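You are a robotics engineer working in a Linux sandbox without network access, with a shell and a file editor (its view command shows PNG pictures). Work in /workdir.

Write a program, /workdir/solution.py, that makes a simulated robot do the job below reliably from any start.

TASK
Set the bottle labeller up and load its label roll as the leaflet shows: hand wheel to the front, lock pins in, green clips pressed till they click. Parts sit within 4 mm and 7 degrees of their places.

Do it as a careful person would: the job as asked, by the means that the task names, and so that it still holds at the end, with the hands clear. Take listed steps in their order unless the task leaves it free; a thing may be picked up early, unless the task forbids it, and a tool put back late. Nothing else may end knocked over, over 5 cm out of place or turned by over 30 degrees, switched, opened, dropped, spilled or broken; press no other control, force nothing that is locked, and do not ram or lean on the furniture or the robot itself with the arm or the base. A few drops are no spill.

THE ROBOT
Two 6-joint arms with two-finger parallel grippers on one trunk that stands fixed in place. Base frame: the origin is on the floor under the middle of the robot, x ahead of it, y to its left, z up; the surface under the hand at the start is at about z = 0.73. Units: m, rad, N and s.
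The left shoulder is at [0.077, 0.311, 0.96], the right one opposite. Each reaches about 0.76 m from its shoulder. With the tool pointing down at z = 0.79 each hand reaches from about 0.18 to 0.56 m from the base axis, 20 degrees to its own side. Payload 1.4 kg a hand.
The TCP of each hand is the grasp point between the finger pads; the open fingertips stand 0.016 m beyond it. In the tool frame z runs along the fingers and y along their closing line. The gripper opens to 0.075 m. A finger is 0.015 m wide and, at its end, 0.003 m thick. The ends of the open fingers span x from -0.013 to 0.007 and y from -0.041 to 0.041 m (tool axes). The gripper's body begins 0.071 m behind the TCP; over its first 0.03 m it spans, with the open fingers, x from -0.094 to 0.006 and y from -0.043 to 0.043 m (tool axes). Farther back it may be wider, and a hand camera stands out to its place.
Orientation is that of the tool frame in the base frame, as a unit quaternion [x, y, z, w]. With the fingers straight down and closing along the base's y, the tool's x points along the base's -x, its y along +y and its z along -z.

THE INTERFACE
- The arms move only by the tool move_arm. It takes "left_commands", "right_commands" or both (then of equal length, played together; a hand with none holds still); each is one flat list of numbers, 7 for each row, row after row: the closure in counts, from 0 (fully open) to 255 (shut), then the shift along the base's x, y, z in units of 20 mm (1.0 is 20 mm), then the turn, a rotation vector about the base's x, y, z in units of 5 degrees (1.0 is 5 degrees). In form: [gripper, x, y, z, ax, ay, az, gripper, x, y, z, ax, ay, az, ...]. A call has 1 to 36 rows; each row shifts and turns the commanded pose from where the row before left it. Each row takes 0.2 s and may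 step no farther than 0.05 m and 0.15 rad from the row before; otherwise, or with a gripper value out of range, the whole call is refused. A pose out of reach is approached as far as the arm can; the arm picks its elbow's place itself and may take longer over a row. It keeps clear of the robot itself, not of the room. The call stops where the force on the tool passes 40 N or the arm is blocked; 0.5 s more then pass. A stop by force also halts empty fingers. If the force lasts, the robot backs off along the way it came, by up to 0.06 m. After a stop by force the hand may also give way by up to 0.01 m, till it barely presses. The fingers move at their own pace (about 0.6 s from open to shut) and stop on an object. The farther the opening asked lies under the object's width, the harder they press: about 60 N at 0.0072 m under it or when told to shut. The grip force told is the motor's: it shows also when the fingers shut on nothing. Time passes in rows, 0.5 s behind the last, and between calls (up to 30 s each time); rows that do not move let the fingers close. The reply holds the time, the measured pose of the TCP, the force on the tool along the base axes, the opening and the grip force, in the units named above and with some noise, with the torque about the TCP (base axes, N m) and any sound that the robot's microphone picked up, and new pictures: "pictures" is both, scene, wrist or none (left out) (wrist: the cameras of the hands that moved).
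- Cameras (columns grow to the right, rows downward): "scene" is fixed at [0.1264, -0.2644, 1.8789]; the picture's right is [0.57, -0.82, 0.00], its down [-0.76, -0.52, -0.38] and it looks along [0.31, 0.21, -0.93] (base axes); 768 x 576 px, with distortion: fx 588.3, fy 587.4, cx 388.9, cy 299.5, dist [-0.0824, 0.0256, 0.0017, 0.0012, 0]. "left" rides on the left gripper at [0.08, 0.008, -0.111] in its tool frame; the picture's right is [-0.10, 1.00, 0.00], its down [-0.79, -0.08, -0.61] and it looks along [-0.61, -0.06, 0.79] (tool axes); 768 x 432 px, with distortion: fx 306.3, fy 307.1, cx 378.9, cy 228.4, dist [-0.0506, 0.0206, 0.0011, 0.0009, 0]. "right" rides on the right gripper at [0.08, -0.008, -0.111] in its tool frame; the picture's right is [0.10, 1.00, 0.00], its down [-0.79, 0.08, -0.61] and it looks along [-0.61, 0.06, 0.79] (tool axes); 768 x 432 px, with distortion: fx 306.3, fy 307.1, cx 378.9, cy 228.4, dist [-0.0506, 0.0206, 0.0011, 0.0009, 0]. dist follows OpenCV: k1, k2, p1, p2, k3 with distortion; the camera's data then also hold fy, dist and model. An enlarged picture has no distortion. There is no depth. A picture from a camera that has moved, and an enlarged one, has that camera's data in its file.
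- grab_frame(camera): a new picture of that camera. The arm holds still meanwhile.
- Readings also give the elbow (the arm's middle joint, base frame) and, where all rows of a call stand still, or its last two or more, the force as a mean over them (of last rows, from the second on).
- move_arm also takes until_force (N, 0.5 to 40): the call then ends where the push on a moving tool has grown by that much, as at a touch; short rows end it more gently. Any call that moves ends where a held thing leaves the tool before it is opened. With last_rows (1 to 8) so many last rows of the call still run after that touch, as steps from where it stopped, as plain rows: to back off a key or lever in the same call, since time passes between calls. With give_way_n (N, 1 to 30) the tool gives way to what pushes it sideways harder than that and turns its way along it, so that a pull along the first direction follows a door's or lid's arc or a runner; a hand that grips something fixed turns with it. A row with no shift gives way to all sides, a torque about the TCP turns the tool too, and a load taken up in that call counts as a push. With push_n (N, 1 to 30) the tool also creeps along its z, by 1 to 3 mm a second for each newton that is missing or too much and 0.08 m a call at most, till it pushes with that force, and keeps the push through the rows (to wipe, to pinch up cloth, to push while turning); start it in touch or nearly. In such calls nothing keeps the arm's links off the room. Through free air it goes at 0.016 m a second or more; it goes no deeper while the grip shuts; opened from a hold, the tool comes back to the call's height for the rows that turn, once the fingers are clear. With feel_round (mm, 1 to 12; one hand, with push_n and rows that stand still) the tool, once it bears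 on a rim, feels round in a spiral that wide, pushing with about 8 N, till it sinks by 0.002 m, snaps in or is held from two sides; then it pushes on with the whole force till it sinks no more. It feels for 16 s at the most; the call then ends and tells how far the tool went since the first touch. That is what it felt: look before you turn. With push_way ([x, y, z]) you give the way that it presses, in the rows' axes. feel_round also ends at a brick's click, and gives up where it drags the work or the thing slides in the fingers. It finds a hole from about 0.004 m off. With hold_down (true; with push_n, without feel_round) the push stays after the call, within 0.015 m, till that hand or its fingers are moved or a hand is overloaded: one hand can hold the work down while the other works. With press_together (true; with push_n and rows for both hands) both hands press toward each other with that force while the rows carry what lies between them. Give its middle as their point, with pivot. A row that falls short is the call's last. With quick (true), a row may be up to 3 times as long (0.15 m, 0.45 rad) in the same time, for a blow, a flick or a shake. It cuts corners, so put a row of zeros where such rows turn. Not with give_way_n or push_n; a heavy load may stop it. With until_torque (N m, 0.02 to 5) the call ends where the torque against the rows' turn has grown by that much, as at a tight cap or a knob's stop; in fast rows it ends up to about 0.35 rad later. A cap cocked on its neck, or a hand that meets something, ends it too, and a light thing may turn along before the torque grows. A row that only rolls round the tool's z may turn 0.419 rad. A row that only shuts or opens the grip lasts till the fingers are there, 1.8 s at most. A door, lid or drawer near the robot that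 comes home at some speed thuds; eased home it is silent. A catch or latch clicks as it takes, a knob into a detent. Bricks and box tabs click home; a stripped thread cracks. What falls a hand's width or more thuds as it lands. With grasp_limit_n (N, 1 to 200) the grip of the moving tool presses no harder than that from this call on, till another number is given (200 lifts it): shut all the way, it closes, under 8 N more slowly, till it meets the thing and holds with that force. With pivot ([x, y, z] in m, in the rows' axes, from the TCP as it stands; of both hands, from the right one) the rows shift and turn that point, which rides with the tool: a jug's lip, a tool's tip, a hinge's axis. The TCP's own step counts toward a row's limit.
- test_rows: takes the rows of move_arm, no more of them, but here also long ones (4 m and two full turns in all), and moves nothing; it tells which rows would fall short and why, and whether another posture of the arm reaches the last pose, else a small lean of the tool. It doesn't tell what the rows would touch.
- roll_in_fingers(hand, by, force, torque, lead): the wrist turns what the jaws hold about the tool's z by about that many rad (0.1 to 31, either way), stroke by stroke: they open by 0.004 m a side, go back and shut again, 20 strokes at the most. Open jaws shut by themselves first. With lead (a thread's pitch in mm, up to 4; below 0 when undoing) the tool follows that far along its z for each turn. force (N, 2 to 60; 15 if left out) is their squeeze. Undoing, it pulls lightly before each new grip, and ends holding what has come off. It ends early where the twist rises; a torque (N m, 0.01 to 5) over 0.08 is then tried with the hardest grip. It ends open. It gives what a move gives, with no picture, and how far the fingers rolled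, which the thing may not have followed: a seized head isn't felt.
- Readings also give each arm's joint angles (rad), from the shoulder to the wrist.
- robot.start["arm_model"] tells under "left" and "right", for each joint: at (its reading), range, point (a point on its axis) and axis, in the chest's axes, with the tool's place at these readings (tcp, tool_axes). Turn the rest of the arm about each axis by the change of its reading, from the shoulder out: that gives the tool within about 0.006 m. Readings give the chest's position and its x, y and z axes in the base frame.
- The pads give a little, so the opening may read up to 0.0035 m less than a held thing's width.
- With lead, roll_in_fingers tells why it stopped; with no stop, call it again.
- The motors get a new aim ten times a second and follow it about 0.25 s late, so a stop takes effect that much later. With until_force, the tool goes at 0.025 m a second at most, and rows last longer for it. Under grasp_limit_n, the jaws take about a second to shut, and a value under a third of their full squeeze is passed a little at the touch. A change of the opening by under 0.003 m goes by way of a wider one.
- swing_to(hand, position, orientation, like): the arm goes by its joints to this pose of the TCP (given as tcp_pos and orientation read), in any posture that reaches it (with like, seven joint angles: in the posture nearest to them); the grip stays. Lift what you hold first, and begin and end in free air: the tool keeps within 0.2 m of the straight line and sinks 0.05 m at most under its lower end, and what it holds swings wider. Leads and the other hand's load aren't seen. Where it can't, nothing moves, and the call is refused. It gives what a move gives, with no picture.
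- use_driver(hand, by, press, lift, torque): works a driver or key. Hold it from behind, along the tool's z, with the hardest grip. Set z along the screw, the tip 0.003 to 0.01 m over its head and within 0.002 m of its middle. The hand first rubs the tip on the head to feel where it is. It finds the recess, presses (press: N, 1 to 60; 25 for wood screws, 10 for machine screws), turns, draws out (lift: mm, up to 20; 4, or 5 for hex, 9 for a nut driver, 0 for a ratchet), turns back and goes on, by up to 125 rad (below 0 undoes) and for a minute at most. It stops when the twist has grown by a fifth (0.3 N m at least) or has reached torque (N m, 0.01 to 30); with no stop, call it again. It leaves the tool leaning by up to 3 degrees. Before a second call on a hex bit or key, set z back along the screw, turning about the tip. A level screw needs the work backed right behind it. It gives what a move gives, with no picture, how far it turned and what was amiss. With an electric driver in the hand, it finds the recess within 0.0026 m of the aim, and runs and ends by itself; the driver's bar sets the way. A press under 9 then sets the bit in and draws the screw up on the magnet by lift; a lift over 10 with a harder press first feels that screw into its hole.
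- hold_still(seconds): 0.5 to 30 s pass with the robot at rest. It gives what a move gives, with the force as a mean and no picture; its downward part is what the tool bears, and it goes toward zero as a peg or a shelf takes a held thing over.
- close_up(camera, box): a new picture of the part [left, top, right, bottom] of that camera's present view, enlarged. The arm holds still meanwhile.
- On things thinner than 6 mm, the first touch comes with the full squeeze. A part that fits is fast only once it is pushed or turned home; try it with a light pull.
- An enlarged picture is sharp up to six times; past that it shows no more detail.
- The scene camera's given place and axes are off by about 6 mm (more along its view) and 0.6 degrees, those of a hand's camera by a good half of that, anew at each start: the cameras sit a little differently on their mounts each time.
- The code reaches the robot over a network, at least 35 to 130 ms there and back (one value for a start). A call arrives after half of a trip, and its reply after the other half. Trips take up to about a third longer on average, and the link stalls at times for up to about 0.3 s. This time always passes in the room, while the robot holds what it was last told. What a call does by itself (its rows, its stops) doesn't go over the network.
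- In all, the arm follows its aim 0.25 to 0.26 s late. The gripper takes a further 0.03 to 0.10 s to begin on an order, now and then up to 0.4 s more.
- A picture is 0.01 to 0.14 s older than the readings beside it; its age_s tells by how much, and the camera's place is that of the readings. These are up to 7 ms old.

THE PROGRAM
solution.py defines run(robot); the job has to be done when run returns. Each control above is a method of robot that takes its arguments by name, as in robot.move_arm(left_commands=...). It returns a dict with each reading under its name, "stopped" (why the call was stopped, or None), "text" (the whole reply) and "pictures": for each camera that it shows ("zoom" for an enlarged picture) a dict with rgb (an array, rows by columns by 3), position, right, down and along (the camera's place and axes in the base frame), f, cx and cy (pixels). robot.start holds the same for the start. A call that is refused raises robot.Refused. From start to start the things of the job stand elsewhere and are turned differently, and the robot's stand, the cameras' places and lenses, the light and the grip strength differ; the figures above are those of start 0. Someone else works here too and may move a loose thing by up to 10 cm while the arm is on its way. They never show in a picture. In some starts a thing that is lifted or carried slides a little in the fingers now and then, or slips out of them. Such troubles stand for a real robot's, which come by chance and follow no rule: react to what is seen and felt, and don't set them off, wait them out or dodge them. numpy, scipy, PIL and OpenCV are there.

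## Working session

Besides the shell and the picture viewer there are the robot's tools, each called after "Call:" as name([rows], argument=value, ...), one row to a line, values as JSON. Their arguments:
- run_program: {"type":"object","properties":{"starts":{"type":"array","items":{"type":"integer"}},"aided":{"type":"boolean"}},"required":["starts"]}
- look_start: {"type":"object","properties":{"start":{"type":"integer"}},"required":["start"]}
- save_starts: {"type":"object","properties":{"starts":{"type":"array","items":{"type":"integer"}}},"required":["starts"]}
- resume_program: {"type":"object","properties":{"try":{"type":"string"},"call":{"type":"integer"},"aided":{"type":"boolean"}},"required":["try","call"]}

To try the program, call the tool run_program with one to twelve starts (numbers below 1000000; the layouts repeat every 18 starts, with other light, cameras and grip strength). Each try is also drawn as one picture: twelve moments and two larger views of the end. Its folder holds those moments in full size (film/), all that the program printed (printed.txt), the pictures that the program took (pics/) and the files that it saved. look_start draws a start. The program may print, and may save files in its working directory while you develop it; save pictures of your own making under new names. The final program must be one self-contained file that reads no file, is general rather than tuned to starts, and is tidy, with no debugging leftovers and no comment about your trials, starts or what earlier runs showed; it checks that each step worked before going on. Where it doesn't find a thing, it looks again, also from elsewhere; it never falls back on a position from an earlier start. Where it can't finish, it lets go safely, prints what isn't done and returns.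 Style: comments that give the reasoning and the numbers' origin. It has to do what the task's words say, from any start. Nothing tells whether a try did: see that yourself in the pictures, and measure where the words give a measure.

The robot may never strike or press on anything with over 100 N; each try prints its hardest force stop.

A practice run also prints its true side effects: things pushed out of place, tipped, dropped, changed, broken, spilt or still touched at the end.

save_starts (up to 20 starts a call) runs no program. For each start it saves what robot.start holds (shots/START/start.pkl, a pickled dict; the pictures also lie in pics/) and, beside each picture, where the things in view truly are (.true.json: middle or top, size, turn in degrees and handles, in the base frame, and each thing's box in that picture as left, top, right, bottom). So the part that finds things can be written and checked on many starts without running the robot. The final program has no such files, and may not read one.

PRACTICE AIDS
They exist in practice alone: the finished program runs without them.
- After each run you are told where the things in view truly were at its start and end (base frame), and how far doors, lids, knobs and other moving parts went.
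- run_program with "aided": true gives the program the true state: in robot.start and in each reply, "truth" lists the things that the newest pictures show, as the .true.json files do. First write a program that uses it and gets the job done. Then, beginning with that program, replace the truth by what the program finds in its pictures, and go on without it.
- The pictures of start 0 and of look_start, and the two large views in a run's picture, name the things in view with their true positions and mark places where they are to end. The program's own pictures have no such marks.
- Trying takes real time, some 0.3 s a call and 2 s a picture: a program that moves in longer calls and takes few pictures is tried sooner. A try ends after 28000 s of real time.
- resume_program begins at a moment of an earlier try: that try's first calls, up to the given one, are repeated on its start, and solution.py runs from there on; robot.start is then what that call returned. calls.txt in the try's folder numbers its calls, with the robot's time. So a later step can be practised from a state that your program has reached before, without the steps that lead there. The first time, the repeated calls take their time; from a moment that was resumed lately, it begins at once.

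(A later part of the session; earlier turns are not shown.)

```bash
cd /workdir; ls; ls /tmp/bash_jobs.1000/9fdbe662791b; cat /tmp/bash_jobs.1000/9fdbe662791b/rc; cat /tmp/o1 /tmp/o2 | head -80; cat /tmp/bash_jobs.1000/9fdbe662791b/stderr | tail; wc -l src/*
```

```text
__pycache__
build.sh
dev
mont.py
pics
rect.py
runs
shots
solution.py
src
start0
pid
stderr
stdout
waiter
0 rpl:0.0/30 rpl:0.0/30 rro:0.0/30 rro:0.0/30 rpl:0.0/25 rcl:1.0/35 rcl:0.8/30 ldi:0.2/40 lro:0.0/30 lsp:1.0/25 ldi:0.0/30 lpi:0.0/30 lpi:0.0/30 81s
1 rpl:0.0/30 rpl:0.0/30 rro:0.0/30 rro:0.1/25 rpl:0.0/25 rcl:1.0/35 rcl:3.0/25 ldi:0.2/40 lro:0.0/30 lsp:0.0/30 ldi:0.0/30 lpi:0.0/30 lpi:0.0/30 74s
2 rpl:0.0/30 rpl:0.0/30 rro:0.4/30 rro:5.4/10 rpl:0.0/25 rcl:1.1/35 rcl:0.9/30 ldi:0.2/40 lro:0.0/30 lsp:0.0/30 ldi:0.0/30 lpi:0.0/30 lpi:0.0/30 68s
3 rpl:0.0/30 rpl:0.2/35 rro:1.3/25 rro:0.0/30 rpl:0.0/25 rcl:0.1/30 rcl:0.6/35 ldi:0.2/40 lro:0.0/30 rsp:0.0/30 ldi:0.0/30 lpi:0.1/30 lpi:1.7/45 75s
4 rpl:0.0/30 rpl:0.0/30 rro:0.0/30 rro:0.0/30 rpl:0.0/25 rcl:1.0/35 rcl:0.8/30 ldi:0.2/40 lro:0.0/30 lsp:0.0/30 ldi:0.0/30 lpi:0.0/30 lpi:0.0/30 76s
5 rpl:0.0/30 rpl:0.2/35 rro:0.0/30 rro:0.0/30 rpl:0.0/25 rcl:0.1/30 rcl:0.9/30 ldi:0.2/40 lro:0.0/30 lsp:6.5/40 ldi:0.0/30 lpi:0.1/30 lpi:1.7/45 79s
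6 rpl:0.0/30 rpl:0.0/30 rro:0.0/30 rro:9.2/10 rpl:0.0/25 rcl:1.1/35 rcl:0.9/30 ldi:0.2/40 lro:0.0/25 lsp:2.3/25 ldi:0.0/30 lpi:0.0/30 lpi:0.0/30 84s
9 rpl:0.2/35 rpl:0.0/30 rro:0.0/30 rro:0.0/30 rpl:0.0/25 rcl:1.5/40 rcl:0.1/30 ldi:0.2/40 lro:0.0/30 lsp:0.9/35 ldi:0.0/30 lpi:0.0/30 lpi:0.0/30 75s
10 rpl:0.0/30 rpl:0.0/30 rro:0.0/30 rro:0.0/30 rpl:0.0/25 rcl:0.9/35 rcl:0.3/20 ldi:0.2/40 lro:0.0/30 lsp:0.1/25 ldi:0.0/30 lpi:0.0/30 lpi:0.0/30 79s
11 rpl:0.0/30 rpl:0.0/30 rro:0.0/30 rro:4.1/10 rpl:0.0/25 rcl:1.0/35 rcl:0.3/20 ldi:0.2/40 lro:0.0/30 lsp:0.0/30 ldi:0.0/30 lpi:0.0/30 lpi:0.0/30 66s
12 rpl:0.0/30 rpl:0.0/30 rro:1.3/25 rro:0.2/30 rpl:0.0/25 rcl:0.8/30 rcl:0.8/30 ldi:0.2/40 lro:0.0/25 lsp:0.2/35 ldi:0.0/30 lpi:0.0/30 lpi:0.3/35 70s
   91 src/10_geom.py
  135 src/20_shape.py
  168 src/30_parts.py
  277 src/40_vision.py
  164 src/50_arm.py
  144 src/55_bench.py
  182 src/60_hand.py
  143 src/70_plan.py
  275 src/80_work.py
  154 src/90_job.py
 1733 totalcat: /tmp/bash_jobs.1000/9fdbe662791b/rc: No such file or directory
```

```bash
cd /workdir; cat build.sh; cat src/10_geom.py src/20_shape.py src/30_parts.py
```

```text
#!/bin/bash
# usage: build.sh [dev file appended]
cd /workdir; cat src/[0-9]*.py > solution.py
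for f in "$@"; do cat $f >> solution.py; done
python3 -m py_compile solution.py
from functools import cached_property, lru_cache

import numpy as np
import cv2
from scipy.linalg import block_diag
from scipy.optimize import least_squares
from scipy.spatial import ConvexHull
from scipy.spatial.transform import Rotation

MM = 0.001
DEG = np.pi / 180
EX, EY, EZ = np.eye(3)


class Mishap(Exception):
    """A step didn't turn out as it should."""


# ---------------------------------------------------------------------------------------------
# Poses (4 x 4 matrices)
# ---------------------------------------------------------------------------------------------

def unit(v):
    v = np.asarray(v, float)
    return v / np.maximum(np.linalg.norm(v, axis=-1, keepdims=True), 1e-12)


def rot(vector):
    return cv2.Rodrigues(np.asarray(vector, float))[0]


def rotvec(matrix):
    return Rotation.from_matrix(matrix).as_rotvec()


def pose(position=(0, 0, 0), rotation=None):
    T = np.eye(4)
    T[:3, 3] = position
    if rotation is not None:
        T[:3, :3] = rotation
    return T


def inv(T):
    return pose(-T[:3, :3].T @ T[:3, 3], T[:3, :3].T)


def apply(T, points):
    return np.asarray(points, float) @ T[:3, :3].T + T[:3, 3]


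def shifted(T, by):
    return pose(T[:3, 3] + by, T[:3, :3])


def twist(delta, pivot):
    """The motion that turns by delta[3:] about the pivot and shifts by delta[:3]."""
    R = rot(delta[3:])
    return pose(pivot + delta[:3] - R @ pivot, R)


def difference(T, start):
    """Shift and turn, in the outer frame, that lead from start to T."""
    return np.r_[T[:3, 3] - start[:3, 3], rotvec(T[:3, :3] @ start[:3, :3].T)]


def moved(T, delta):
    return twist(delta, T[:3, 3]) @ T


def skew(v):
    return np.array([[0, -v[2], v[1]], [v[2], 0, -v[0]], [-v[1], v[0], 0.0]])


def turn_between(a, b):
    """The smallest rotation that takes direction a to direction b."""
    axis = np.cross(a, b)
    return rot(unit(axis) * np.arctan2(np.linalg.norm(axis), np.dot(a, b)))


def angle_between(a, b):
    return np.arctan2(np.linalg.norm(np.cross(a, b)), np.dot(a, b))


def spread(shift_mm, turn_deg, axes=None):
    """Covariance of a pose from standard deviations along and about the given axes."""
    sigma = np.r_[np.broadcast_to(shift_mm, 3) * MM, np.broadcast_to(turn_deg, 3) * DEG]
    B = np.kron(np.eye(2), np.eye(3) if axes is None else axes)
    return B @ np.diag(sigma ** 2) @ B.T


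# ---------------------------------------------------------------------------------------------
# Shapes: the edges that a camera sees of a thing, and convex solids that hide and obstruct
# ---------------------------------------------------------------------------------------------

class Shape:
    """Built in millimetres, stored in metres."""
    STEP = 1.0      # mm between edge samples

    def __init__(self):
        self.edges = np.zeros((0, 13))      # point, tangent, both face normals, colour
        self.mantles = np.zeros((0, 9))     # point on the axis, axis, radius, slope, colour
        self.solids = []                    # planes (normal, offset), centre, bounding radius
        self.corners = np.zeros((0, 3))

    def _add(self, points, tangent, normal1, normal2, colour):
        columns = [np.broadcast_to(c, points.shape) for c in (tangent, normal1, normal2)]
        rows = np.column_stack([points * MM, *columns, np.full(len(points), colour)])
        self.edges = np.vstack([self.edges, rows])

    def _fractions(self, length):
        count = max(int(length / self.STEP + 0.37), 1)
        return (np.arange(count)[:, None] + 0.5) / count

    def line(self, a, b, normal1, normal2, colour=0):
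        a, b = np.array(a, float), np.array(b, float)
        points = a + (b - a) * self._fractions(np.linalg.norm(b - a))
        self._add(points, unit(b - a), normal1, normal2, colour)
        return self

    def solid(self, corners):
        corners = np.array(corners, float) * MM
        planes = np.unique(ConvexHull(corners).equations.round(7), axis=0)
        centre = (corners.min(0) + corners.max(0)) / 2
        self.solids.append((planes, centre, np.linalg.norm(corners - centre, axis=1).max()))
        self.corners = np.vstack([self.corners, corners])
        self.half = np.ptp(self.corners, axis=0) / 2
        self.middle = self.corners.min(0) + self.half
        return self

    def block(self, *spans):
        return self.solid([(x, y, z) for x in spans[0] for y in spans[1] for z in spans[2]])

    def prism(self, outline, axis, span, colour=0, hollow=False):
        """The edges of an anticlockwise outline, in the two axes after `axis`, drawn out over span."""
        u, v, w = np.roll(np.eye(3), -axis - 1, axis=0)
        corners = np.array([a * u + b * v for a, b in outline])
        following = np.roll(corners, -1, axis=0)
        normals = unit(np.cross(following - corners, w)) * (-1 if hollow else 1)
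        for a, b, normal, before in zip(corners, following, normals, np.roll(normals, 1, axis=0)):
            self.line(a + span[0] * w, b + span[0] * w, normal, w if hollow else -w, colour)
            self.line(a + span[1] * w, b + span[1] * w, normal, w, colour)
            self.line(a + span[0] * w, a + span[1] * w, normal, before, colour)
        return self

    def box(self, x, y, z, colour=0):
        self.prism([(x[0], y[0]), (x[1], y[0]), (x[1], y[1]), (x[0], y[1])], 2, z, colour)
        return self.block(x, y, z)

    def socket(self, centre, inner, wall, z, colour=0):
        """A rectangular frame that stands on a plate."""
        def outline(half):
            return np.array(centre) + half * np.array([(-1, -1), (1, -1), (1, 1), (-1, 1)])
        inside, outside = outline(np.array(inner) / 2), outline(np.array(inner) / 2 + wall)
        self.prism(outside, 2, z, colour).prism(inside, 2, z, colour, hollow=True)
        for k in (0, 2):
            self.block((outside[k, 0], inside[k, 0]), outside[::2, 1], z)
            self.block(outside[::2, 0], (outside[k, 1], inside[k, 1]), z)
        return self

    def ring(self, centre, axis, radius, slant1, slant2, colour=0):
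        """A circular edge; the slants are its faces' normals as (axial, radial)."""
        u, v, w = np.roll(np.eye(3), -axis - 1, axis=0)
        phi = 2 * np.pi * self._fractions(2 * np.pi * radius)
        out = np.cos(phi) * u + np.sin(phi) * v
        self._add(centre + radius * out, np.cross(w, out), slant1[0] * w + slant1[1] * out,
                  slant2[0] * w + slant2[1] * out, colour)
        return self

    def lathe(self, profile, centre=(0, 0, 0), axis=0, colour=0):
        """A turned body from its profile of (position along the axis, radius)."""
        u, v, w = np.roll(np.eye(3), -axis - 1, axis=0)
        profile = np.array([(profile[0][0], 0), *profile, (profile[-1][0], 0)], float)
        slants = unit(np.diff(profile, axis=0))[:, ::-1] * (-1, 1)
        for (at, radius), before, after in zip(profile[1:-1], slants, slants[1:]):
            self.ring(centre + at * w, axis, radius, before, after, colour)
        phi = np.arange(16)[:, None] * np.pi / 8
        for a, b in zip(profile[1:-1], profile[2:-1]):
            if b[0] > a[0]:
                at, radius = (a + (b - a) * self._fractions(b[0] - a[0])).T
                rest = np.tile([(b[1] - a[1]) / (b[0] - a[0]), colour], (len(at), 1))
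                rows = [(centre + at[:, None] * w) * MM, np.tile(w, (len(at), 1)), radius * MM, rest]
                self.mantles = np.vstack([self.mantles, np.column_stack(rows)])
                self.solid(np.vstack([centre + s * w + r * (np.cos(phi) * u + np.sin(phi) * v)
                                      for s, r in (a, b)]))
        return self

    def samples(self, eye):
        """Edge samples as seen from the eye: point, tangent, outward direction where the edge is an
        outline (else zero), colour, and whether any of its faces is turned to the eye."""
        point, tangent, n1, n2 = np.split(self.edges[:, :12], 4, axis=1)
        front1, front2 = (((eye - point) * n).sum(1) > 0 for n in (n1, n2))
        parts = [(point, tangent, unit(n1 + n2) * (front1 != front2)[:, None], self.edges[:, 12],
                  front1 | front2)]
        middle, axis, (radius, slope, colour) = self.mantles[:, :3], self.mantles[:, 3:6], self.mantles[:, 6:].T
        along = ((eye - middle) * axis).sum(1)
        across = eye - middle - along[:, None] * axis
        cos = (radius + slope * along) / np.maximum(np.linalg.norm(across, axis=1), 1e-9)
        sin = np.sqrt(np.maximum(1 - cos ** 2, 0))
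        for side in (-1, 1):
            out = cos[:, None] * unit(across) + side * sin[:, None] * np.cross(axis, unit(across))
            parts.append((middle + radius[:, None] * out, unit(axis + slope[:, None] * out), out, colour,
                          np.abs(cos) < 1))
        return [np.concatenate(column) for column in zip(*parts)]

    def hides(self, points, eye, margin):
        """Which points lie behind the solids, grown by the margin?"""
        hidden = np.zeros(len(points), bool)
        ray = points - eye
        length2 = (ray * ray).sum(1)
        for planes, centre, radius in self.solids:
            nearest = np.clip(ray @ (centre - eye) / length2, 0, 1)[:, None] * ray + eye - centre
            near = np.flatnonzero(((nearest * nearest).sum(1) < (radius + abs(margin)) ** 2) & ~hidden)
            if len(near):
                start = planes[:, :3] @ eye + planes[:, 3] - margin
                rate = ray[near] @ planes[:, :3].T + 1e-12
                cross = -start / rate
                enter = np.where(rate < 0, cross, 0).max(1)
                hidden[near] = np.maximum(enter, 0) < np.minimum(np.where(rate > 0, cross, 1).min(1), 1)
        return hidden

    def distance(self, points):
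        """How far each point is from the solids; near corners a little less than the truth."""
        return np.min([(points @ planes[:, :3].T + planes[:, 3]).max(1) for planes, _, _ in self.solids], axis=0)


# ---------------------------------------------------------------------------------------------
# The kit. Sizes are in mm, measured in close views. Every part has the frame that it will have in
# the labeller: x to the back, y to the left, z up, with the origin in its middle.
# ---------------------------------------------------------------------------------------------

YELLOW, BLUE, RED, ORANGE, GREEN, BLACK, TEAL = range(1, 8)
# Hue and its tolerance, range of saturation, range of brightness. The wood is yellow too, but paler.
COLOURS = {YELLOW: ((43, 9), (0.66, 1), (0.2, 9)), BLUE: ((216, 20), (0.33, 1), (0.1, 9)),
           RED: ((3, 10), (0.6, 1), (0.1, 9)), ORANGE: ((20, 8), (0.68, 1), (0.2, 9)),
           GREEN: ((118, 19), (0.35, 1), (0.2, 9)), BLACK: ((0, 180), (0, 0.5), (0, 0.42)),
           TEAL: ((152, 28), (0.16, 1), (0.08, 9))}

DECK = 10                       # top of the base plate
SOCKET_X, SOCKET_Y, SOCKET_TOP = 56, -95, 24
SHAFTS, SHAFT_Z, SHAFT_END, SHAFT_RADIUS = (118.3, 35.2), 85.2, -49.4, 12       # left and right
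WALL, PIN_X = 28, -36           # the face that the reels lie against; the holes in the shafts
PLATE_TOP = DECK + 55
# The notches of a side plate, from left to right: place, width, depth.
PEEL_NOTCH, BLACK_NOTCH, KEY_NOTCH, ORANGE_NOTCH = (45, 5.1, 20), (12, 9, 18), (-8, 6.6, 7), (-28, 9, 18)
AXLE = 4
PEEL_EAR = -5.5                 # the lower edge of the peel plate's ears


def base_shape():
    shape = Shape().box((-84.7, 84.7), (-169.8, 169.8), (0, DECK - 0.7))       # bevels hide the true edges
    shape.box((WALL + 0.2, 37.3), (9.4, 154.5), (DECK, 104.4))
    for y in SHAFTS:
        shape.lathe([(SHAFT_END, 9), (SHAFT_END + 4, SHAFT_RADIUS), (WALL, SHAFT_RADIUS)], (0, y, SHAFT_Z))
        shape.ring(np.array([PIN_X, y, SHAFT_Z + SHAFT_RADIUS - 0.4]), 2, 4.1, (1, 0), (1, 0))
    for x in (-SOCKET_X, SOCKET_X):
        shape.socket((x, SOCKET_Y), (8.7, 121.2), 3.8, (DECK, SOCKET_TOP - 0.3))
    label = [(-77.7, 30.1, DECK), (-62, 30.1, DECK), (-62, 130, DECK), (-77.7, 130, DECK)]
    for a, b in zip(label, label[1:] + label[:1]):
        shape.line(a, b, EZ, EZ)
    return shape


PLATE_HOLDERS, PEEL_HOLDER = ((59.8, -35.2), (117.8, -35.2)), (-59.7, 71.9)
DISC_HOLDERS, PIN_STANDS = ((-105.2, 50.6), (-25.3, 50.6)), ((84.7, 74.8), (84.7, 19.8))


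def roller_board_shape():
    shape = Shape().box((-150, 150), (-105, 105), (0, 8))
    for place in PLATE_HOLDERS:
        shape.socket(place, (10.8, 123.4), 3, (8, 16))
    shape.socket(PEEL_HOLDER, (104.8, 4.8), 3.5, (8, 16))
    for x in (-89.6, -21.4):
        for y in (7.4, -62):
            shape.block((x - 5, x + 5), (y - 18, y + 18), (8, 14))          # a roller's cradle and its horns
            for side in (-1, 1):
                shape.block((x - 5, x + 5), (y + side * 13, y + side * 18), (8, 22))
    return shape


def reel_board_shape():
    shape = Shape().box((-150, 150), (-105, 105), (0, 8))
    for place in DISC_HOLDERS:
        shape.socket(place, (10, 54.7), 3.4, (8, 20))
    for x, y in PIN_STANDS:
        shape.lathe([(8, 7.6), (35.5, 7.6)], (x, y, 0), axis=2)
    for x, half, rails in ((-82.6, 24.3, (-77.5, -31.2)), (48.3, 30, (-72.1, -37.8))):
        for y in rails:
            shape.box((x - half, x + half), (y - 2.4, y + 2.4), (8, 13))
    return shape


def plate_shape():
    outline = [(-60, -27.5), (60, -27.5), (60, 27.5)]
    for y, width, depth in (PEEL_NOTCH, BLACK_NOTCH, KEY_NOTCH, ORANGE_NOTCH):
        outline += [(y + side * width / 2, 27.5 - low * depth) for side, low in ((1, 0), (1, 1), (-1, 1), (-1, 0))]
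    outline.append((-60, 27.5))
    shape = Shape().prism(outline, 0, (-4, 4))
    for (left, top), (right, _) in zip(outline[2::2], outline[3::2]):
        shape.block((-4, 4), (right, left), (-27.5, top))
    return shape


def peel_shape():
    half = [(18, 68), (PEEL_EAR, 68), (PEEL_EAR, 51.2), (-18, 51.2)]
    shape = Shape().prism(half + [(z, -x) for z, x in half[::-1]], 1, (-2, 2))
    return shape.block((-51.2, 51.2), (-2, 2), (-18, 18)).block((-68, 68), (-2, 2), (PEEL_EAR, 18))


def mirrored(half):
    return [(-x, radius) for x, radius in half[::-1]] + half


def roller_shape(colour, front, back):
    collar = [(47, 7), (50.2, 7), (50.2, AXLE)]
    shape = Shape().lathe([(-47, 13.9), (47, 13.9)], colour=colour).lathe(collar + [(back, AXLE)])
    return shape.lathe(front + mirrored(collar)[:3])


def reel_shape(half, bores, colour=0):
    shape = Shape().lathe(mirrored(half), colour=colour)
    for side in (-1, 1):
        for radius in bores:
            shape.ring(EX * side * half[-1][0], 0, radius, (side, 0), (side, 0))
    return shape


def finger_shape(gap):
    """The fingers, in the tool frame, and the gripper's body behind them."""
    shape = Shape()
    # Cuts across a finger: z, x of its front and back, y of its inside and of its outside in front and behind.
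    cuts = [(16, 6, -5.6, 0, 2.6, 2.6), (-10.2, 6.3, -27.9, 0.56, 7.1, 7.1), (-53.3, 6.7, -64.1, 3.1, 24.4, 13.6)]
    for side in (-1, 1):
        rings = [np.array([(x, side * (gap / 2 + y), z)
                           for x, y in ((front, inner), (front, outer), (back, behind), (back, inner))])
                 for z, front, back, inner, outer, behind in cuts]
        for near, far in zip(rings, rings[1:]):
            normals = side * unit(np.cross(np.roll(far, -1, axis=0) - far, near - far))
            normals *= np.sign(normals[0] @ EX)
            for k in range(4):
                shape.line(near[k], far[k], normals[k], normals[k - 1])
                if near is rings[0]:
                    shape.line(near[k], near[(k + 1) % 4], normals[k], EZ)
            shape.solid(np.vstack([near, far]))
    return shape.block((-94, 7), (-gap / 2 - 24, gap / 2 + 24), (-101, cuts[-1][0]))


class Kind:
    """A kind of part. The fingers always close along its y."""

    def __init__(self, name, shape, width, holds, clearance, colour=0, axis=None, reversible=True, lift=15,
                 ups=(EZ,), count=1):
        self.name, self.shape, self.colour, self.count = name, shape, colour, count
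        self.width = width * MM                 # between the fingers
        self.holds = np.array(holds) * MM       # where the pads may lie, the best place first
        self.clearance = clearance * MM         # on each side, between the open fingers and the part
        self.lift = lift * MM                   # straight up, to be out of its holder
        self.axis = axis                        # of a round part
        self.reversible = reversible            # the same after half a turn about z
        self.ups = ups                          # which of its sides can be up when it lies loose

    def rests(self):
        """Its poses on a level floor at the origin, 15 degrees apart."""
        poses = []
        for up in self.ups:
            span = 15 if up is self.axis else 180 if self.reversible and up is EZ else 360
            poses += [pose(-(self.shape.corners @ up).min() * EZ, rot(EZ * yaw * DEG) @ turn_between(up, EZ))
                      for yaw in range(0, span, 15)]
        return poses


PLATE = Kind('side plate', plate_shape(), 31, [(0, -8, 23.5)], 3, reversible=False, ups=(EZ, EX, -EX), count=2)
BLACK_ROLLER = Kind('black roller', roller_shape(BLACK, [(-65.5, AXLE)], 65.5), 28,
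                    [(x, 0, z) for z in (1.5, 5) for x in (0, -14, 14)], 6, BLACK, EX)
ORANGE_ROLLER = Kind('orange roller', roller_shape(ORANGE, [(-79.5, 20.3), (-67.3, 20.3), (-67.3, AXLE)], 65.5), 28,
                     [(x, 0, z) for z in (1.5, 5) for x in (-8, 6, -20)], 6, ORANGE, EX, reversible=False)
PEEL = Kind('peel plate', peel_shape(), 4, [(0, 0, 10)], 8, ups=(EZ, EY))
CLIP = Kind('green clip', Shape().box((-7.4, 7.4), (-32, 32), (-7.5, 7.4), GREEN), 64, [(0, 0, 9.5), (0, 0, 11)], 3,
            GREEN, count=2)
DISC = Kind('guide disc', reel_shape([(3.7, 34)], [12.6], YELLOW), 68, [(-3.5, 0, 0)], 3.5, YELLOW, EX, lift=18,
            ups=(EZ, EX), count=2)
ROLL = Kind('label roll', reel_shape([(19.8, 28.1)], [12.6, 15.1]), 56, [(-6, 0, 0)], 8, TEAL, EX, ups=(EZ, EX))
SPOOL = Kind('spool', reel_shape([(24, 16.2), (24, 20), (27.6, 20)], [12.6], BLUE), 32, [(-4, 0, 0), (-4, 0, 4.5)], 7,
             BLUE, EX, ups=(EZ, EX))
PIN = Kind('lock pin', Shape().lathe([(-4.3, 6.3), (29.4, 6.3)], axis=2, colour=RED).lathe([(-28, 3), (-4.3, 3)], axis=2),
           13, [(-1.5, 0, 22)], 9, RED, EZ, reversible=False, lift=32, ups=(EX,), count=2)
KINDS = ORANGE_ROLLER, SPOOL, CLIP, DISC, PIN, BLACK_ROLLER, ROLL, PLATE, PEEL      # the easiest to see first

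# The boards, each with the parts that stand in its holders.
BOARD = 8       # thickness
BOARDS = ((roller_board_shape(), [*((PLATE, (*place, BOARD + 27.5)) for place in PLATE_HOLDERS),
                                  (PEEL, (*PEEL_HOLDER, BOARD + 18))]),
          (reel_board_shape(), [*((DISC, (*place, BOARD + 34)) for place in DISC_HOLDERS),
                                *((PIN, (*place, 40)) for place in PIN_STANDS)]))
```

```bash
cd /workdir; cat src/40_vision.py src/50_arm.py
```

```text
# ---------------------------------------------------------------------------------------------
# Vision: shapes are fitted to the edges and colours of a picture
# ---------------------------------------------------------------------------------------------

class Picture:
    BINS = 8        # edge directions told apart

    def __init__(self, data):
        axes = np.column_stack([data['right'], data['down'], data['along']])
        self.given = pose(data['position'], Rotation.from_matrix(axes).as_matrix())
        self.rgb = np.ascontiguousarray(data['rgb'])
        self.size = np.array(self.rgb.shape[1::-1])
        self.focal = np.array([data['f'], data.get('fy', data['f'])], float)
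        self.centre = np.array([data['cx'], data['cy']], float)
        self.dist = np.array(data.get('dist', np.zeros(5)), float)
        self.masks = {}

    def project(self, points):
        """Pixels of points in the camera's frame; what is behind it lands outside the picture."""
        depth = np.maximum(points[..., 2], 1e-3)
        x, y = (np.clip(points[..., k] / depth, -2, 2) for k in (0, 1))
        k1, k2, p1, p2 = self.dist[:4]
        r2 = x * x + y * y
        gain = 1 + (k1 + k2 * r2) * r2
        bent = [x * gain + 2 * p1 * x * y + p2 * (r2 + 2 * x * x),
                y * gain + 2 * p2 * x * y + p1 * (r2 + 2 * y * y)]
        return np.stack(bent, -1) * self.focal + self.centre

    def rays(self, pixels):
        K = np.array([[self.focal[0], 0, self.centre[0]], [0, self.focal[1], self.centre[1]], [0, 0, 1]])
        flat = cv2.undistortPoints(np.asarray(pixels, float).reshape(-1, 1, 2), K, self.dist)[:, 0]
        return np.column_stack([flat, np.ones(len(flat))])

    def inside(self, pixels, border=3):
        return ((pixels >= border) & (pixels < self.size - 1 - border)).all(-1)

    @cached_property
    def gradients(self):
        """Slopes of log brightness and of two colour ratios: they don't change with the exposure."""
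        smooth = cv2.GaussianBlur(self.rgb.astype(np.float32), (0, 0), 0.9)
        r, g, b = cv2.split(np.log(smooth + 0.2 * smooth.mean()))
        channels = cv2.merge([0.3 * r + 0.55 * g + 0.15 * b, r - g, 0.8 * (b - g)])
        return [cv2.Scharr(channels, cv2.CV_32F, *order) / 32 for order in ((1, 0), (0, 1))]

    @cached_property
    def grain(self):
        """The slope that noise alone gives: most of a picture is smooth."""
        gx, gy = (g[::3, ::3] for g in self.gradients)
        return max(float(np.sqrt(np.median((gx * gx + gy * gy).sum(2)))), 0.003)

    @cached_property
    def edge_distances(self):
        """For each direction, how far every pixel is from the nearest edge that runs that way."""
        gx, gy = self.gradients
        xx, yy, xy = ((a * b).sum(2) for a, b in ((gx, gx), (gy, gy), (gx, gy)))
        angle = 0.5 * np.arctan2(2 * xy, xx - yy)
        slope = np.sqrt(xx + yy) * (100 / self.grain)
        dx, dy = (np.clip(slope * f(angle), -3e4, 3e4).astype(np.int16) for f in (np.cos, np.sin))
        edges = cv2.Canny(dx, dy, 220, 350, L2gradient=True) > 0
        turn = angle * self.BINS / np.pi
        maps = []
        for k in range(self.BINS):
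            alike = np.abs((turn - k + self.BINS / 2) % self.BINS - self.BINS / 2) < 0.95
            maps.append(cv2.distanceTransform((~(edges & alike)).astype(np.uint8), cv2.DIST_L2, 3))
        return np.minimum(np.stack(maps), 1e3)

    @cached_property
    def hsv(self):
        """Hue (degrees), saturation, and brightness as a multiple of the picture's bright parts."""
        smooth = cv2.GaussianBlur(self.rgb.astype(np.float32), (0, 0), 0.8)
        hue, saturation, value = cv2.split(cv2.cvtColor(smooth, cv2.COLOR_RGB2HSV))
        return hue, saturation, value / np.percentile(value[::4, ::4], 85)

    def mask(self, colour):
        if colour not in self.masks:
            hue, saturation, value = self.hsv
            (middle, width), (pale, rich), (dark, bright) = COLOURS[colour]
            self.masks[colour] = ((np.abs((hue - middle + 180) % 360 - 180) <= width)
                                  & (saturation >= pale) & (saturation <= rich)
                                  & (value >= dark) & (value <= bright))
        return self.masks[colour]


class Body:
    def __init__(self, shape, T, margin=0.7 * MM):
        self.shape, self.T = shape, T
        self.margin = margin        # how much more than itself it may hide of other things

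    def at(self, T):
        return Body(self.shape, T, self.margin)


class Marks:
    """The visible edge samples of some bodies in one picture, in the camera's frame."""

    def __init__(self, picture, camera, bodies, others, spacing, most):
        eye = camera[:3, 3]
        columns = []
        for body in bodies:
            point, tangent, out, colour, faced = body.shape.samples(apply(inv(body.T), eye))
            T = inv(camera) @ body.T
            columns.append((apply(T, point[faced]), tangent[faced] @ T[:3, :3].T,
                            out[faced] @ T[:3, :3].T, colour[faced]))
        point, tangent, out, colour = (np.concatenate(c) for c in zip(*columns))
        pixel = picture.project(point)
        run = picture.project(point + Shape.STEP * MM * tangent) - pixel
        length = np.linalg.norm(run, axis=1) * (picture.inside(pixel) & (point[:, 2] > 0.03))
        spacing = max(spacing, length.sum() / (1.6 * most))
        keep = np.flatnonzero(np.diff(np.floor(np.cumsum(length) / spacing), prepend=0) > 0)
        for body in [*bodies, *others]:
            margin = -0.3 * MM if body in bodies else body.margin
            T = inv(body.T) @ camera
            keep = keep[~body.shape.hides(apply(T, point[keep]), T[:3, 3], margin)]
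        self.picture, self.point, self.pixel = picture, point[keep], pixel[keep]
        self.normal = unit(run[keep])[:, ::-1] * (1, -1)
        side = ((picture.project(self.point + MM * out[keep]) - self.pixel) * self.normal).sum(1)
        self.normal[side < 0] *= -1
        self.outline = side != 0
        self.colour = np.where(self.outline, colour[keep], 0).astype(int)

    def jacobian(self, pivot):
        """How the samples move across their edges, in pixels, for a shift and a turn about the pivot."""
        n = self.normal * self.picture.focal / self.point[:, 2:]
        g = np.column_stack([n, -(n * self.point[:, :2]).sum(1) / self.point[:, 2]])
        return np.hstack([g, np.cross(self.point - pivot, g)])

    def scores(self, deltas, pivot, blur):
        """Mean agreement with the picture, 0 to about 1, for each of many trial motions."""
        R = Rotation.from_rotvec(deltas[:, 3:]).as_matrix().astype(np.float32)
        points = (self.point - pivot).astype(np.float32) @ R.transpose(0, 2, 1)
        pixel = self.picture.project(points + (pivot + deltas[:, None, :3]).astype(np.float32))

        def index(at):
            at = np.clip(at + 0.5, 0, self.picture.size - 1).astype(np.int32)
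            return at[..., 1], at[..., 0]

        bins = np.round(np.arctan2(self.normal[:, 1], self.normal[:, 0]) * Picture.BINS / np.pi)
        distance = self.picture.edge_distances[(bins.astype(int) % Picture.BINS, *index(pixel))]
        score = np.exp(-0.5 * (distance / blur) ** 2)
        for colour in set(self.colour) - {0}:
            own = self.colour == colour
            mask, step = self.picture.mask(colour), self.normal[own] * np.clip(blur, 2.5, 6)
            within, beyond = (mask[index(pixel[:, own] + side * step)] for side in (-1, 1))
            score[:, own] += within * (1 - 0.5 * beyond) - 0.5
        return np.where(self.picture.inside(pixel), score, 0.2).mean(1)

    def crossings(self, reach):
        """Edges across each sample's normal: their offsets in pixels and their strengths, 0 to 1."""
        steps = np.arange(-reach - 1, reach + 2)
        tangent = self.normal[:, ::-1] * (1, -1)
        line = self.pixel[:, None] + steps[:, None] * self.normal[:, None]
        gx, gy = (sum(cv2.remap(g, (line + s * tangent[:, None]).astype(np.float32), None, cv2.INTER_LINEAR)
                      for s in (-1.5, 0, 1.5)) / 3 for g in self.picture.gradients)
        across, along = (np.linalg.norm(gx * d[:, :1, None] + gy * d[:, 1:, None], axis=2)
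                         for d in (self.normal, tangent))
        before, here, after = across[:, :-2], across[:, 1:-1], across[:, 2:]
        peak = (here > before) & (here >= after) & (along[:, 1:-1] < 0.6 * here)
        offset = steps[1:-1] + 0.5 * (before - after) / np.minimum(before - 2 * here + after, -1e-9)
        rise = np.maximum(here / self.picture.grain - 1.5, 0)
        return np.where(peak, offset, 0), peak * rise / (rise + 3)


class View:
    """Pictures taken from one place, the camera's pose, and the bodies that ride with the camera."""
    SCATTER = 2.0       # px; an edge is found to 0.5 px, but neighbouring samples share their bias
    FAIR_SHARE = 0.62   # a true match has about 0.9 of its samples on edges, a false one up to 0.5

    def __init__(self, pictures, camera, riders=()):
        self.pictures, self.camera, self.riders = pictures, camera, list(riders)    # riders: in its frame

    def _frame(self, bodies, covariance, pivot):
        pivot = bodies[0].T[:3, 3] if pivot is None else pivot
        B = np.kron(np.eye(2), self.camera[:3, :3])
        return apply(inv(self.camera), pivot), B, B.T @ covariance @ B

    def _marks(self, picture, bodies, motion, others, spacing, most):
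        placed = [body.at(self.camera @ motion @ inv(self.camera) @ body.T) for body in bodies]
        riders = [rider.at(self.camera @ rider.T) for rider in self.riders]
        return Marks(picture, self.camera, placed, [*others, *riders], spacing, most)

    def search(self, bodies, covariance, others=(), pivot=None, picture=0):
        """The rigid motion of the bodies, within the covariance, that matches the picture best, and its
        score. Random trials are narrowed down as the edges are blurred less and less."""
        pivot, _, prior = self._frame(bodies, covariance, pivot)
        marks = self._marks(self.pictures[picture], bodies, np.eye(4), others, 3, 220)
        if len(marks.point) < 12:
            return np.eye(4), 0.0
        rng = np.random.default_rng(0)
        J = marks.jacobian(pivot)
        stiffness, weight = J.T @ J / len(J), np.linalg.inv(prior)
        wander = np.sqrt(np.trace(stiffness @ prior))
        blurs = [b for b in (9, 6, 4, 2.7) if b < wander / 1.5] + [1.8, 1.3]

        def rate(deltas, blur):
            return marks.scores(deltas, pivot, blur) - 0.003 * ((deltas @ weight) * deltas).sum(1)

        best = rng.standard_normal((int(np.clip(80 * wander, 200, 2500)), 6)) @ np.linalg.cholesky(prior).T
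        best[0] = 0
        best = best[np.argsort(-rate(best, blurs[0]))]
        for level, blur in enumerate(blurs):
            best = best[:max(24 >> level, 4)]
            root = np.linalg.cholesky(np.linalg.inv(2 * weight + stiffness * 8 / blur ** 2))
            for _ in range(4):
                trials = best[:, None] + rng.standard_normal((len(best), 24, 6)) @ root.T
                trials[:, 0] = best
                rates = rate(trials.reshape(-1, 6), blur).reshape(len(best), -1)
                best = trials[np.arange(len(best)), rates.argmax(1)][np.argsort(-rates.max(1))]
        return self.camera @ twist(best[0], pivot) @ inv(self.camera), float(rates.max())

    def refine(self, bodies, covariance, others=(), pivot=None, start=None):
        """Robust least squares on the edges. Returns the motion, its covariance, the share of the samples
        that lie on an edge, and their number."""
        pivot, B, prior = self._frame(bodies, covariance, pivot)
        # Blur and light make a thing look a little thicker or thinner. That is a seventh unknown, or it
        # would be taken for a change of distance.
        weight = block_diag(np.linalg.inv(prior), (0.15 * MM) ** -2)
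        delta = np.zeros(6)
        if start is not None:
            motion = inv(self.camera) @ start @ self.camera
            delta = np.r_[apply(motion, pivot) - pivot, rotvec(motion[:3, :3])]
        for widths in ((3, 2.2, 1.6), (1.6, 1.3, 1.1), (1.1, 1.1)):
            marks = [self._marks(p, bodies, twist(delta, pivot), others, 3, 700) for p in self.pictures]
            marks = [m for m in marks if len(m.point)]
            if sum(len(m.point) for m in marks) < 12:
                return np.eye(4), covariance, 0.0, 0
            scale = np.concatenate([m.picture.focal[0] / m.point[:, 2] for m in marks])     # px a metre
            J = np.column_stack([np.vstack([m.jacobian(pivot + delta[:3]) for m in marks]),
                                 scale * np.concatenate([m.outline for m in marks])])
            offset, strength = (np.vstack(c) for c in zip(*(m.crossings(7) for m in marks)))
            slack = np.hypot(0.9, 0.25 * MM * scale)        # bevels and model errors grow with the scale
            step, rows = np.zeros(7), np.arange(len(J))
            for width in widths:
                miss = (offset - (J @ step)[:, None]) / (width * slack[:, None])
                merit = strength * np.exp(-0.5 * miss ** 2)
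                choice = merit.argmax(1)
                w = merit[rows, choice] / (self.SCATTER * slack) ** 2
                information = weight + J.T @ (J * w[:, None])
                step = np.linalg.solve(information, J.T @ (w * offset[rows, choice]) - weight[:, :6] @ delta)
            delta = np.r_[delta[:3] + step[:3], rotvec(rot(step[3:6]) @ rot(delta[3:]))]
        share = float(np.mean(merit[rows, choice] > 0.15))
        return (self.camera @ twist(delta, pivot) @ inv(self.camera),
                B @ np.linalg.inv(information)[:6, :6] @ B.T, share, len(J))

    def fit(self, bodies, covariance, others=(), pivot=None):
        start, _ = self.search(bodies, covariance, others, pivot)
        return self.refine(bodies, covariance, others, pivot, start)

    def seek(self, shape, rests, places, doubt, others=(), blur=4):
        """The likeliest poses, with their scores, of a shape that lies in one of these ways and places."""
        picture, camera = self.pictures[0], self.camera
        found = []
        cells = np.unique(np.floor(places[:, :2] / 0.1), axis=0, return_inverse=True)[1].ravel()
        for cell in set(cells):         # within 10 cm the same edges are in view
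            spots = places[cells == cell]
            middle = spots.mean(0)
            deltas = np.pad((spots - middle) @ camera[:3, :3], ((0, 0), (0, 3)))
            for rest in rests:
                marks = Marks(picture, camera, [Body(shape, shifted(rest, middle))], (), 3, 70)
                if len(marks.point) >= 12:
                    scores = marks.scores(deltas, np.zeros(3), blur)
                    found.append((scores.max(), shifted(rest, spots[scores.argmax()])))
        rated = []
        for _, T in sorted(found, key=lambda row: -row[0])[:12]:
            motion, score = self.search([Body(shape, T)], doubt, others)
            rated.append((score, motion @ T))
        return sorted(rated, key=lambda row: -row[0])

    def locate(self, shape, rests, places, doubt, others=(), blur=4):
        """The pose of a large thing, most of which has to be in view; or None."""
        for _, T in self.seek(shape, rests, places, doubt, others, blur)[:2]:
            motion, _, share, count = self.refine([Body(shape, T)], doubt, others)
            note('locate', share, count, (motion @ T)[:3, 3] / MM)
            if share > self.FAIR_SHARE and count > 250:
                return motion @ T
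        return None


# ---------------------------------------------------------------------------------------------
# Arms: kinematics, and moves that allow for the joints' friction
# ---------------------------------------------------------------------------------------------

class Chain:
    """Kinematics from the robot's arm model, for many postures at once."""
    JOINTS = [0, 1, 3, 4, 5, 6]     # the model's third joint is fixed
    LEVER = np.array([1, 1, 1, 0.2, 0.2, 0.2])      # m a radian: weighs turns against shifts
    # With a straighter elbow the tool strays centimetres from its readings; from EASY on it keeps to them.
    STRAIGHTEST, EASY = 0.65, 1.15

    def __init__(self, model, tcp):
        self.at, self.limits, point, axis = (np.array(model[key], float)[self.JOINTS]
                                             for key in ('at', 'range', 'point', 'axis'))
        self.limits[2, 0] = self.STRAIGHTEST
        self.point = point + np.array(tcp) - model['tcp']
        self.axis = unit(axis)
        self.cross = np.array([skew(a) for a in self.axis])
        self.tool = pose(tcp, Rotation.from_matrix(np.transpose(model['tool_axes'])).as_matrix())

    def forward(self, q):
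        """Tool poses and Jacobians."""
        turn = (np.asarray(q) - self.at)[..., None, None]
        links = np.zeros((*turn.shape[:-2], 4, 4))
        links[..., :3, :3] = np.eye(3) + np.sin(turn) * self.cross + (1 - np.cos(turn)) * (self.cross @ self.cross)
        links[..., :3, 3] = self.point - (links[..., :3, :3] @ self.point[..., None])[..., 0]
        links[..., 3, 3] = 1
        for k in range(1, 6):
            links[..., k, :, :] = links[..., k - 1, :, :] @ links[..., k, :, :]
        T = links[..., 5, :, :] @ self.tool
        axes = (links[..., :3, :3] @ self.axis[..., None])[..., 0]
        points = (links[..., :3, :3] @ self.point[..., None])[..., 0] + links[..., :3, 3]
        J = np.concatenate([np.cross(axes, T[..., None, :3, 3] - points), axes], -1)
        return T, J.swapaxes(-1, -2)

    def inverse(self, T, seed=None):
        """Postures for tool poses, and how far each stays inside the joint limits (-1: out of reach)."""
        T = np.asarray(T)
        q = np.broadcast_to(self.at if seed is None else seed, (*T.shape[:-2], 6)).copy()
        if seed is None:
            out, home = T[..., :3, 3] - self.point[0], self.tool[:3, 3] - self.point[0]
            q[..., 0] += np.arctan2(out[..., 1], out[..., 0]) - np.arctan2(home[1], home[0])
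            q[..., 5] = 0
        for _ in range(30):
            F, J = self.forward(q)
            turn = rotvec((T[..., :3, :3] @ F[..., :3, :3].swapaxes(-1, -2)).reshape(-1, 3, 3))
            miss = np.concatenate([T[..., :3, 3] - F[..., :3, 3], turn.reshape(*q.shape[:-1], 3)], -1) * self.LEVER
            if np.abs(miss).max() < 1e-5:
                break
            J = J * self.LEVER[:, None]
            step = np.linalg.solve(J.swapaxes(-1, -2) @ J + 1e-5 * np.eye(6), J.swapaxes(-1, -2) @ miss[..., None])[..., 0]
            step *= np.minimum(1, 0.5 / np.abs(step).max(-1, keepdims=True, initial=1e-9))
            q = np.clip(q + step, *self.limits.T)
        room = np.minimum(q - self.limits[:, 0], self.limits[:, 1] - q).min(-1)
        return q, np.where(np.abs(miss).max(-1) < 3e-4, room, -1)


class Arm:
    """A joint is a soft spring with dry friction: it stays put until its aim is a dead band away, and then
    trails the aim by that much. Slow ramps make it jump, but short kicks move it by a few mrad."""
    BAND = np.array([8, 28, 14, 26, 18, 15]) * 1e-3         # rad, measured in slow moves to and fro
    KICK = np.array([13, 45, 27, 39, 31, 26]) * 1e-3        # rad; one row of this just starts a joint
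    SCATTER = np.array([1, 3, 3.5, 3, 1.5, 2]) * 1e-3       # rad, of the step that a kick gives
    STIFFNESS = np.array([80, 80, 80, 10, 10, 10])          # N m a radian, measured by pressing on the table
    SUBSETS = (np.arange(1, 64)[:, None] >> np.arange(6)) % 2
    SHAKE = np.array([(1, 0, 0, 0, -1, 1), (0, 0.3, -0.5, 1, 0, 0), (-1, 0, 0, 0, 1, -1), (0, -0.3, 0.5, -1, 0, 0),
                      (1, 0, 0, 0, -1, -1), (0, 0.3, -0.5, 1, 0, 0), (-1, 0, 0, 0, 1, 1), (0, -0.3, 0.5, -1, 0, 0)])
    SPAN = 0.0752       # m between the open fingers

    def __init__(self, robot, side):
        self.robot, self.side = robot, side
        self.chain = Chain(robot.start['arm_model'][side], robot.start[side + '_tcp_pos'])
        self.closure = 0
        self.snaps = 0                  # how many the microphone has picked up
        self.read(robot.start)
        self.aim = self.q.copy()
        self.sag = np.zeros(6)          # aim less angle in the middle of the dead band
        self.kick = self.KICK.copy()

    def read(self, reply):
        """The angles come in steps of 1 mrad; the TCP's reading, in 0.1 mm, refines them."""
        self.reply = reply
        q = np.array(reply[self.side + '_joint angles'])[Chain.JOINTS]
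        T, J = self.chain.forward(q)
        miss = reply[self.side + '_tcp_pos'] - T[:3, 3]
        self.q = q + J[:3].T @ np.linalg.solve(J[:3] @ J[:3].T + 0.05 * np.eye(3), miss)
        self.T, self.J = self.chain.forward(self.q)
        self.gap = reply[self.side + '_finger_gap']
        self.snaps += 'snap' in str(reply.get('heard'))

    def play(self, aims, **options):
        """Send the joints through these aims, one a row, or more rows where a step is too long."""
        path = [self.aim]
        for aim in aims:
            aim = np.clip(aim, *(self.chain.limits + (0.01, -0.01)).T)
            speed = self.chain.forward(np.linspace(path[-1], aim, 9))[1] @ (aim - path[-1])
            count = int(np.max(np.linalg.norm(speed.reshape(-1, 2, 3), axis=2) / (0.045, 0.14))) + 1
            path += list(np.linspace(path[-1], aim, count + 1)[1:])
        poses = self.chain.forward(path)[0]
        rows = [[self.closure, *difference(b, a) / np.repeat([20 * MM, 5 * DEG], 3)] for a, b in zip(poses, poses[1:])]
        self.aim = path[-1]
        for first in range(0, len(rows), 36):
            commands = {self.side + '_commands': np.ravel(rows[first:first + 36]).tolist()}
            self.read(self.robot.move_arm(**commands, pictures='none', **options))
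            if self.reply['stopped']:
                self.aim, self.sag = self.q.copy(), np.zeros(6)     # a stop sets the aim back to the arm
                return False
        return True

    def follow(self, postures):
        """Through free air, one posture a row. Each aim leads by the dead band, and ends in its middle."""
        path = np.vstack([self.q, postures])
        lead = self.BAND * np.clip(np.diff(path, axis=0) / (0.05 * self.BAND), -1, 1)
        last = path[-1] + self.sag
        if not self.play([*(path[1:] + self.sag + lead), last + lead[-1], last]):
            raise Mishap('the %s arm was stopped on its way' % self.side)
        swept = np.abs(path[-1] - path[max(len(path) - 5, 0)]) > self.BAND
        self.sag += 0.5 * swept * np.clip(path[-1] - self.q, -self.BAND, self.BAND)

    def settle(self, target, tolerance, tries=12):
        """Kick the joints until the tool's pose is within the tolerance (a covariance) of that posture's.
        Each time only those joints are kicked that promise more than their scatter spoils."""
        sag, kick, idle = self.sag.copy(), self.kick.copy(), 0
        for _ in range(tries):
            miss = target - self.q
            H = self.J.T @ np.linalg.solve(tolerance, self.J)
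            if miss @ H @ miss < 1:
                return True
            blocks = H * self.SUBSETS[:, None] * self.SUBSETS[:, :, None] + np.eye(6)
            steps = np.linalg.solve(blocks, (self.SUBSETS * (H @ miss))[..., None])[..., 0]
            costs = ((miss - steps) @ H * (miss - steps)).sum(1) + self.SUBSETS @ (self.SCATTER ** 2 * np.diag(H))
            step = steps[costs.argmin()]
            step *= min(1, 8 * MM / np.linalg.norm(self.J[:3] @ step), 0.04 / np.abs(step).max())
            side, before = np.sign(step), self.q
            self.play([before + self.sag + side * self.kick + step, before + self.sag + step])
            # What a joint fell short by moves that edge of its dead band.
            gone = side * (self.q - before)
            short = np.where(gone < 0.0007, np.maximum(np.abs(step), 0.15 * self.BAND), np.abs(step) - gone)
            short = 0.3 * np.abs(side) * np.clip(short, -0.7 * self.BAND, 0.7 * self.BAND)
            self.sag = np.clip(self.sag + side * short, sag - self.BAND, sag + self.BAND)
            self.kick = np.clip(self.kick + short, 0.7 * self.KICK, 1.5 * self.KICK)
            idle = idle + 1 if (target - self.q) @ H @ (target - self.q) > 0.9 * miss @ H @ miss else 0
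            if idle == 5:
                break
        self.sag, self.kick = sag, kick         # something may be in the way, so these kicks taught nothing
        self.relax()
        return False

    def shove(self, postures, force, point, shake=1.0):
        """Through the postures while a point that rides with the tool pushes with this force. The joints
        shake by so many dead bands, which lets chamfers and walls guide the tool."""
        push = self.J.T @ np.r_[force, np.cross(point - self.T[:3, 3], force)] / self.STIFFNESS
        lead = self.BAND * np.clip((postures[-1] - self.q + push) / (0.3 * self.BAND), -1, 1) * (1, 1, 1, 0.5, 0.5, 0.5)
        aims = [q + self.sag + lead + push * min((k + 1) / 3, 1)
                + shake * self.BAND * self.SHAKE[k % len(self.SHAKE)] for k, q in enumerate(postures)]
        return self.play([*aims, postures[-1] + self.sag + lead + push])

    def relax(self, rows=1):
        self.play([self.q + self.sag] * rows)

    def open_to(self, gap, rows=3, **options):
        self.closure = float(np.clip(255 * (1 - gap / self.SPAN), 0, 255))
        self.play([self.aim] * rows, **options)
```

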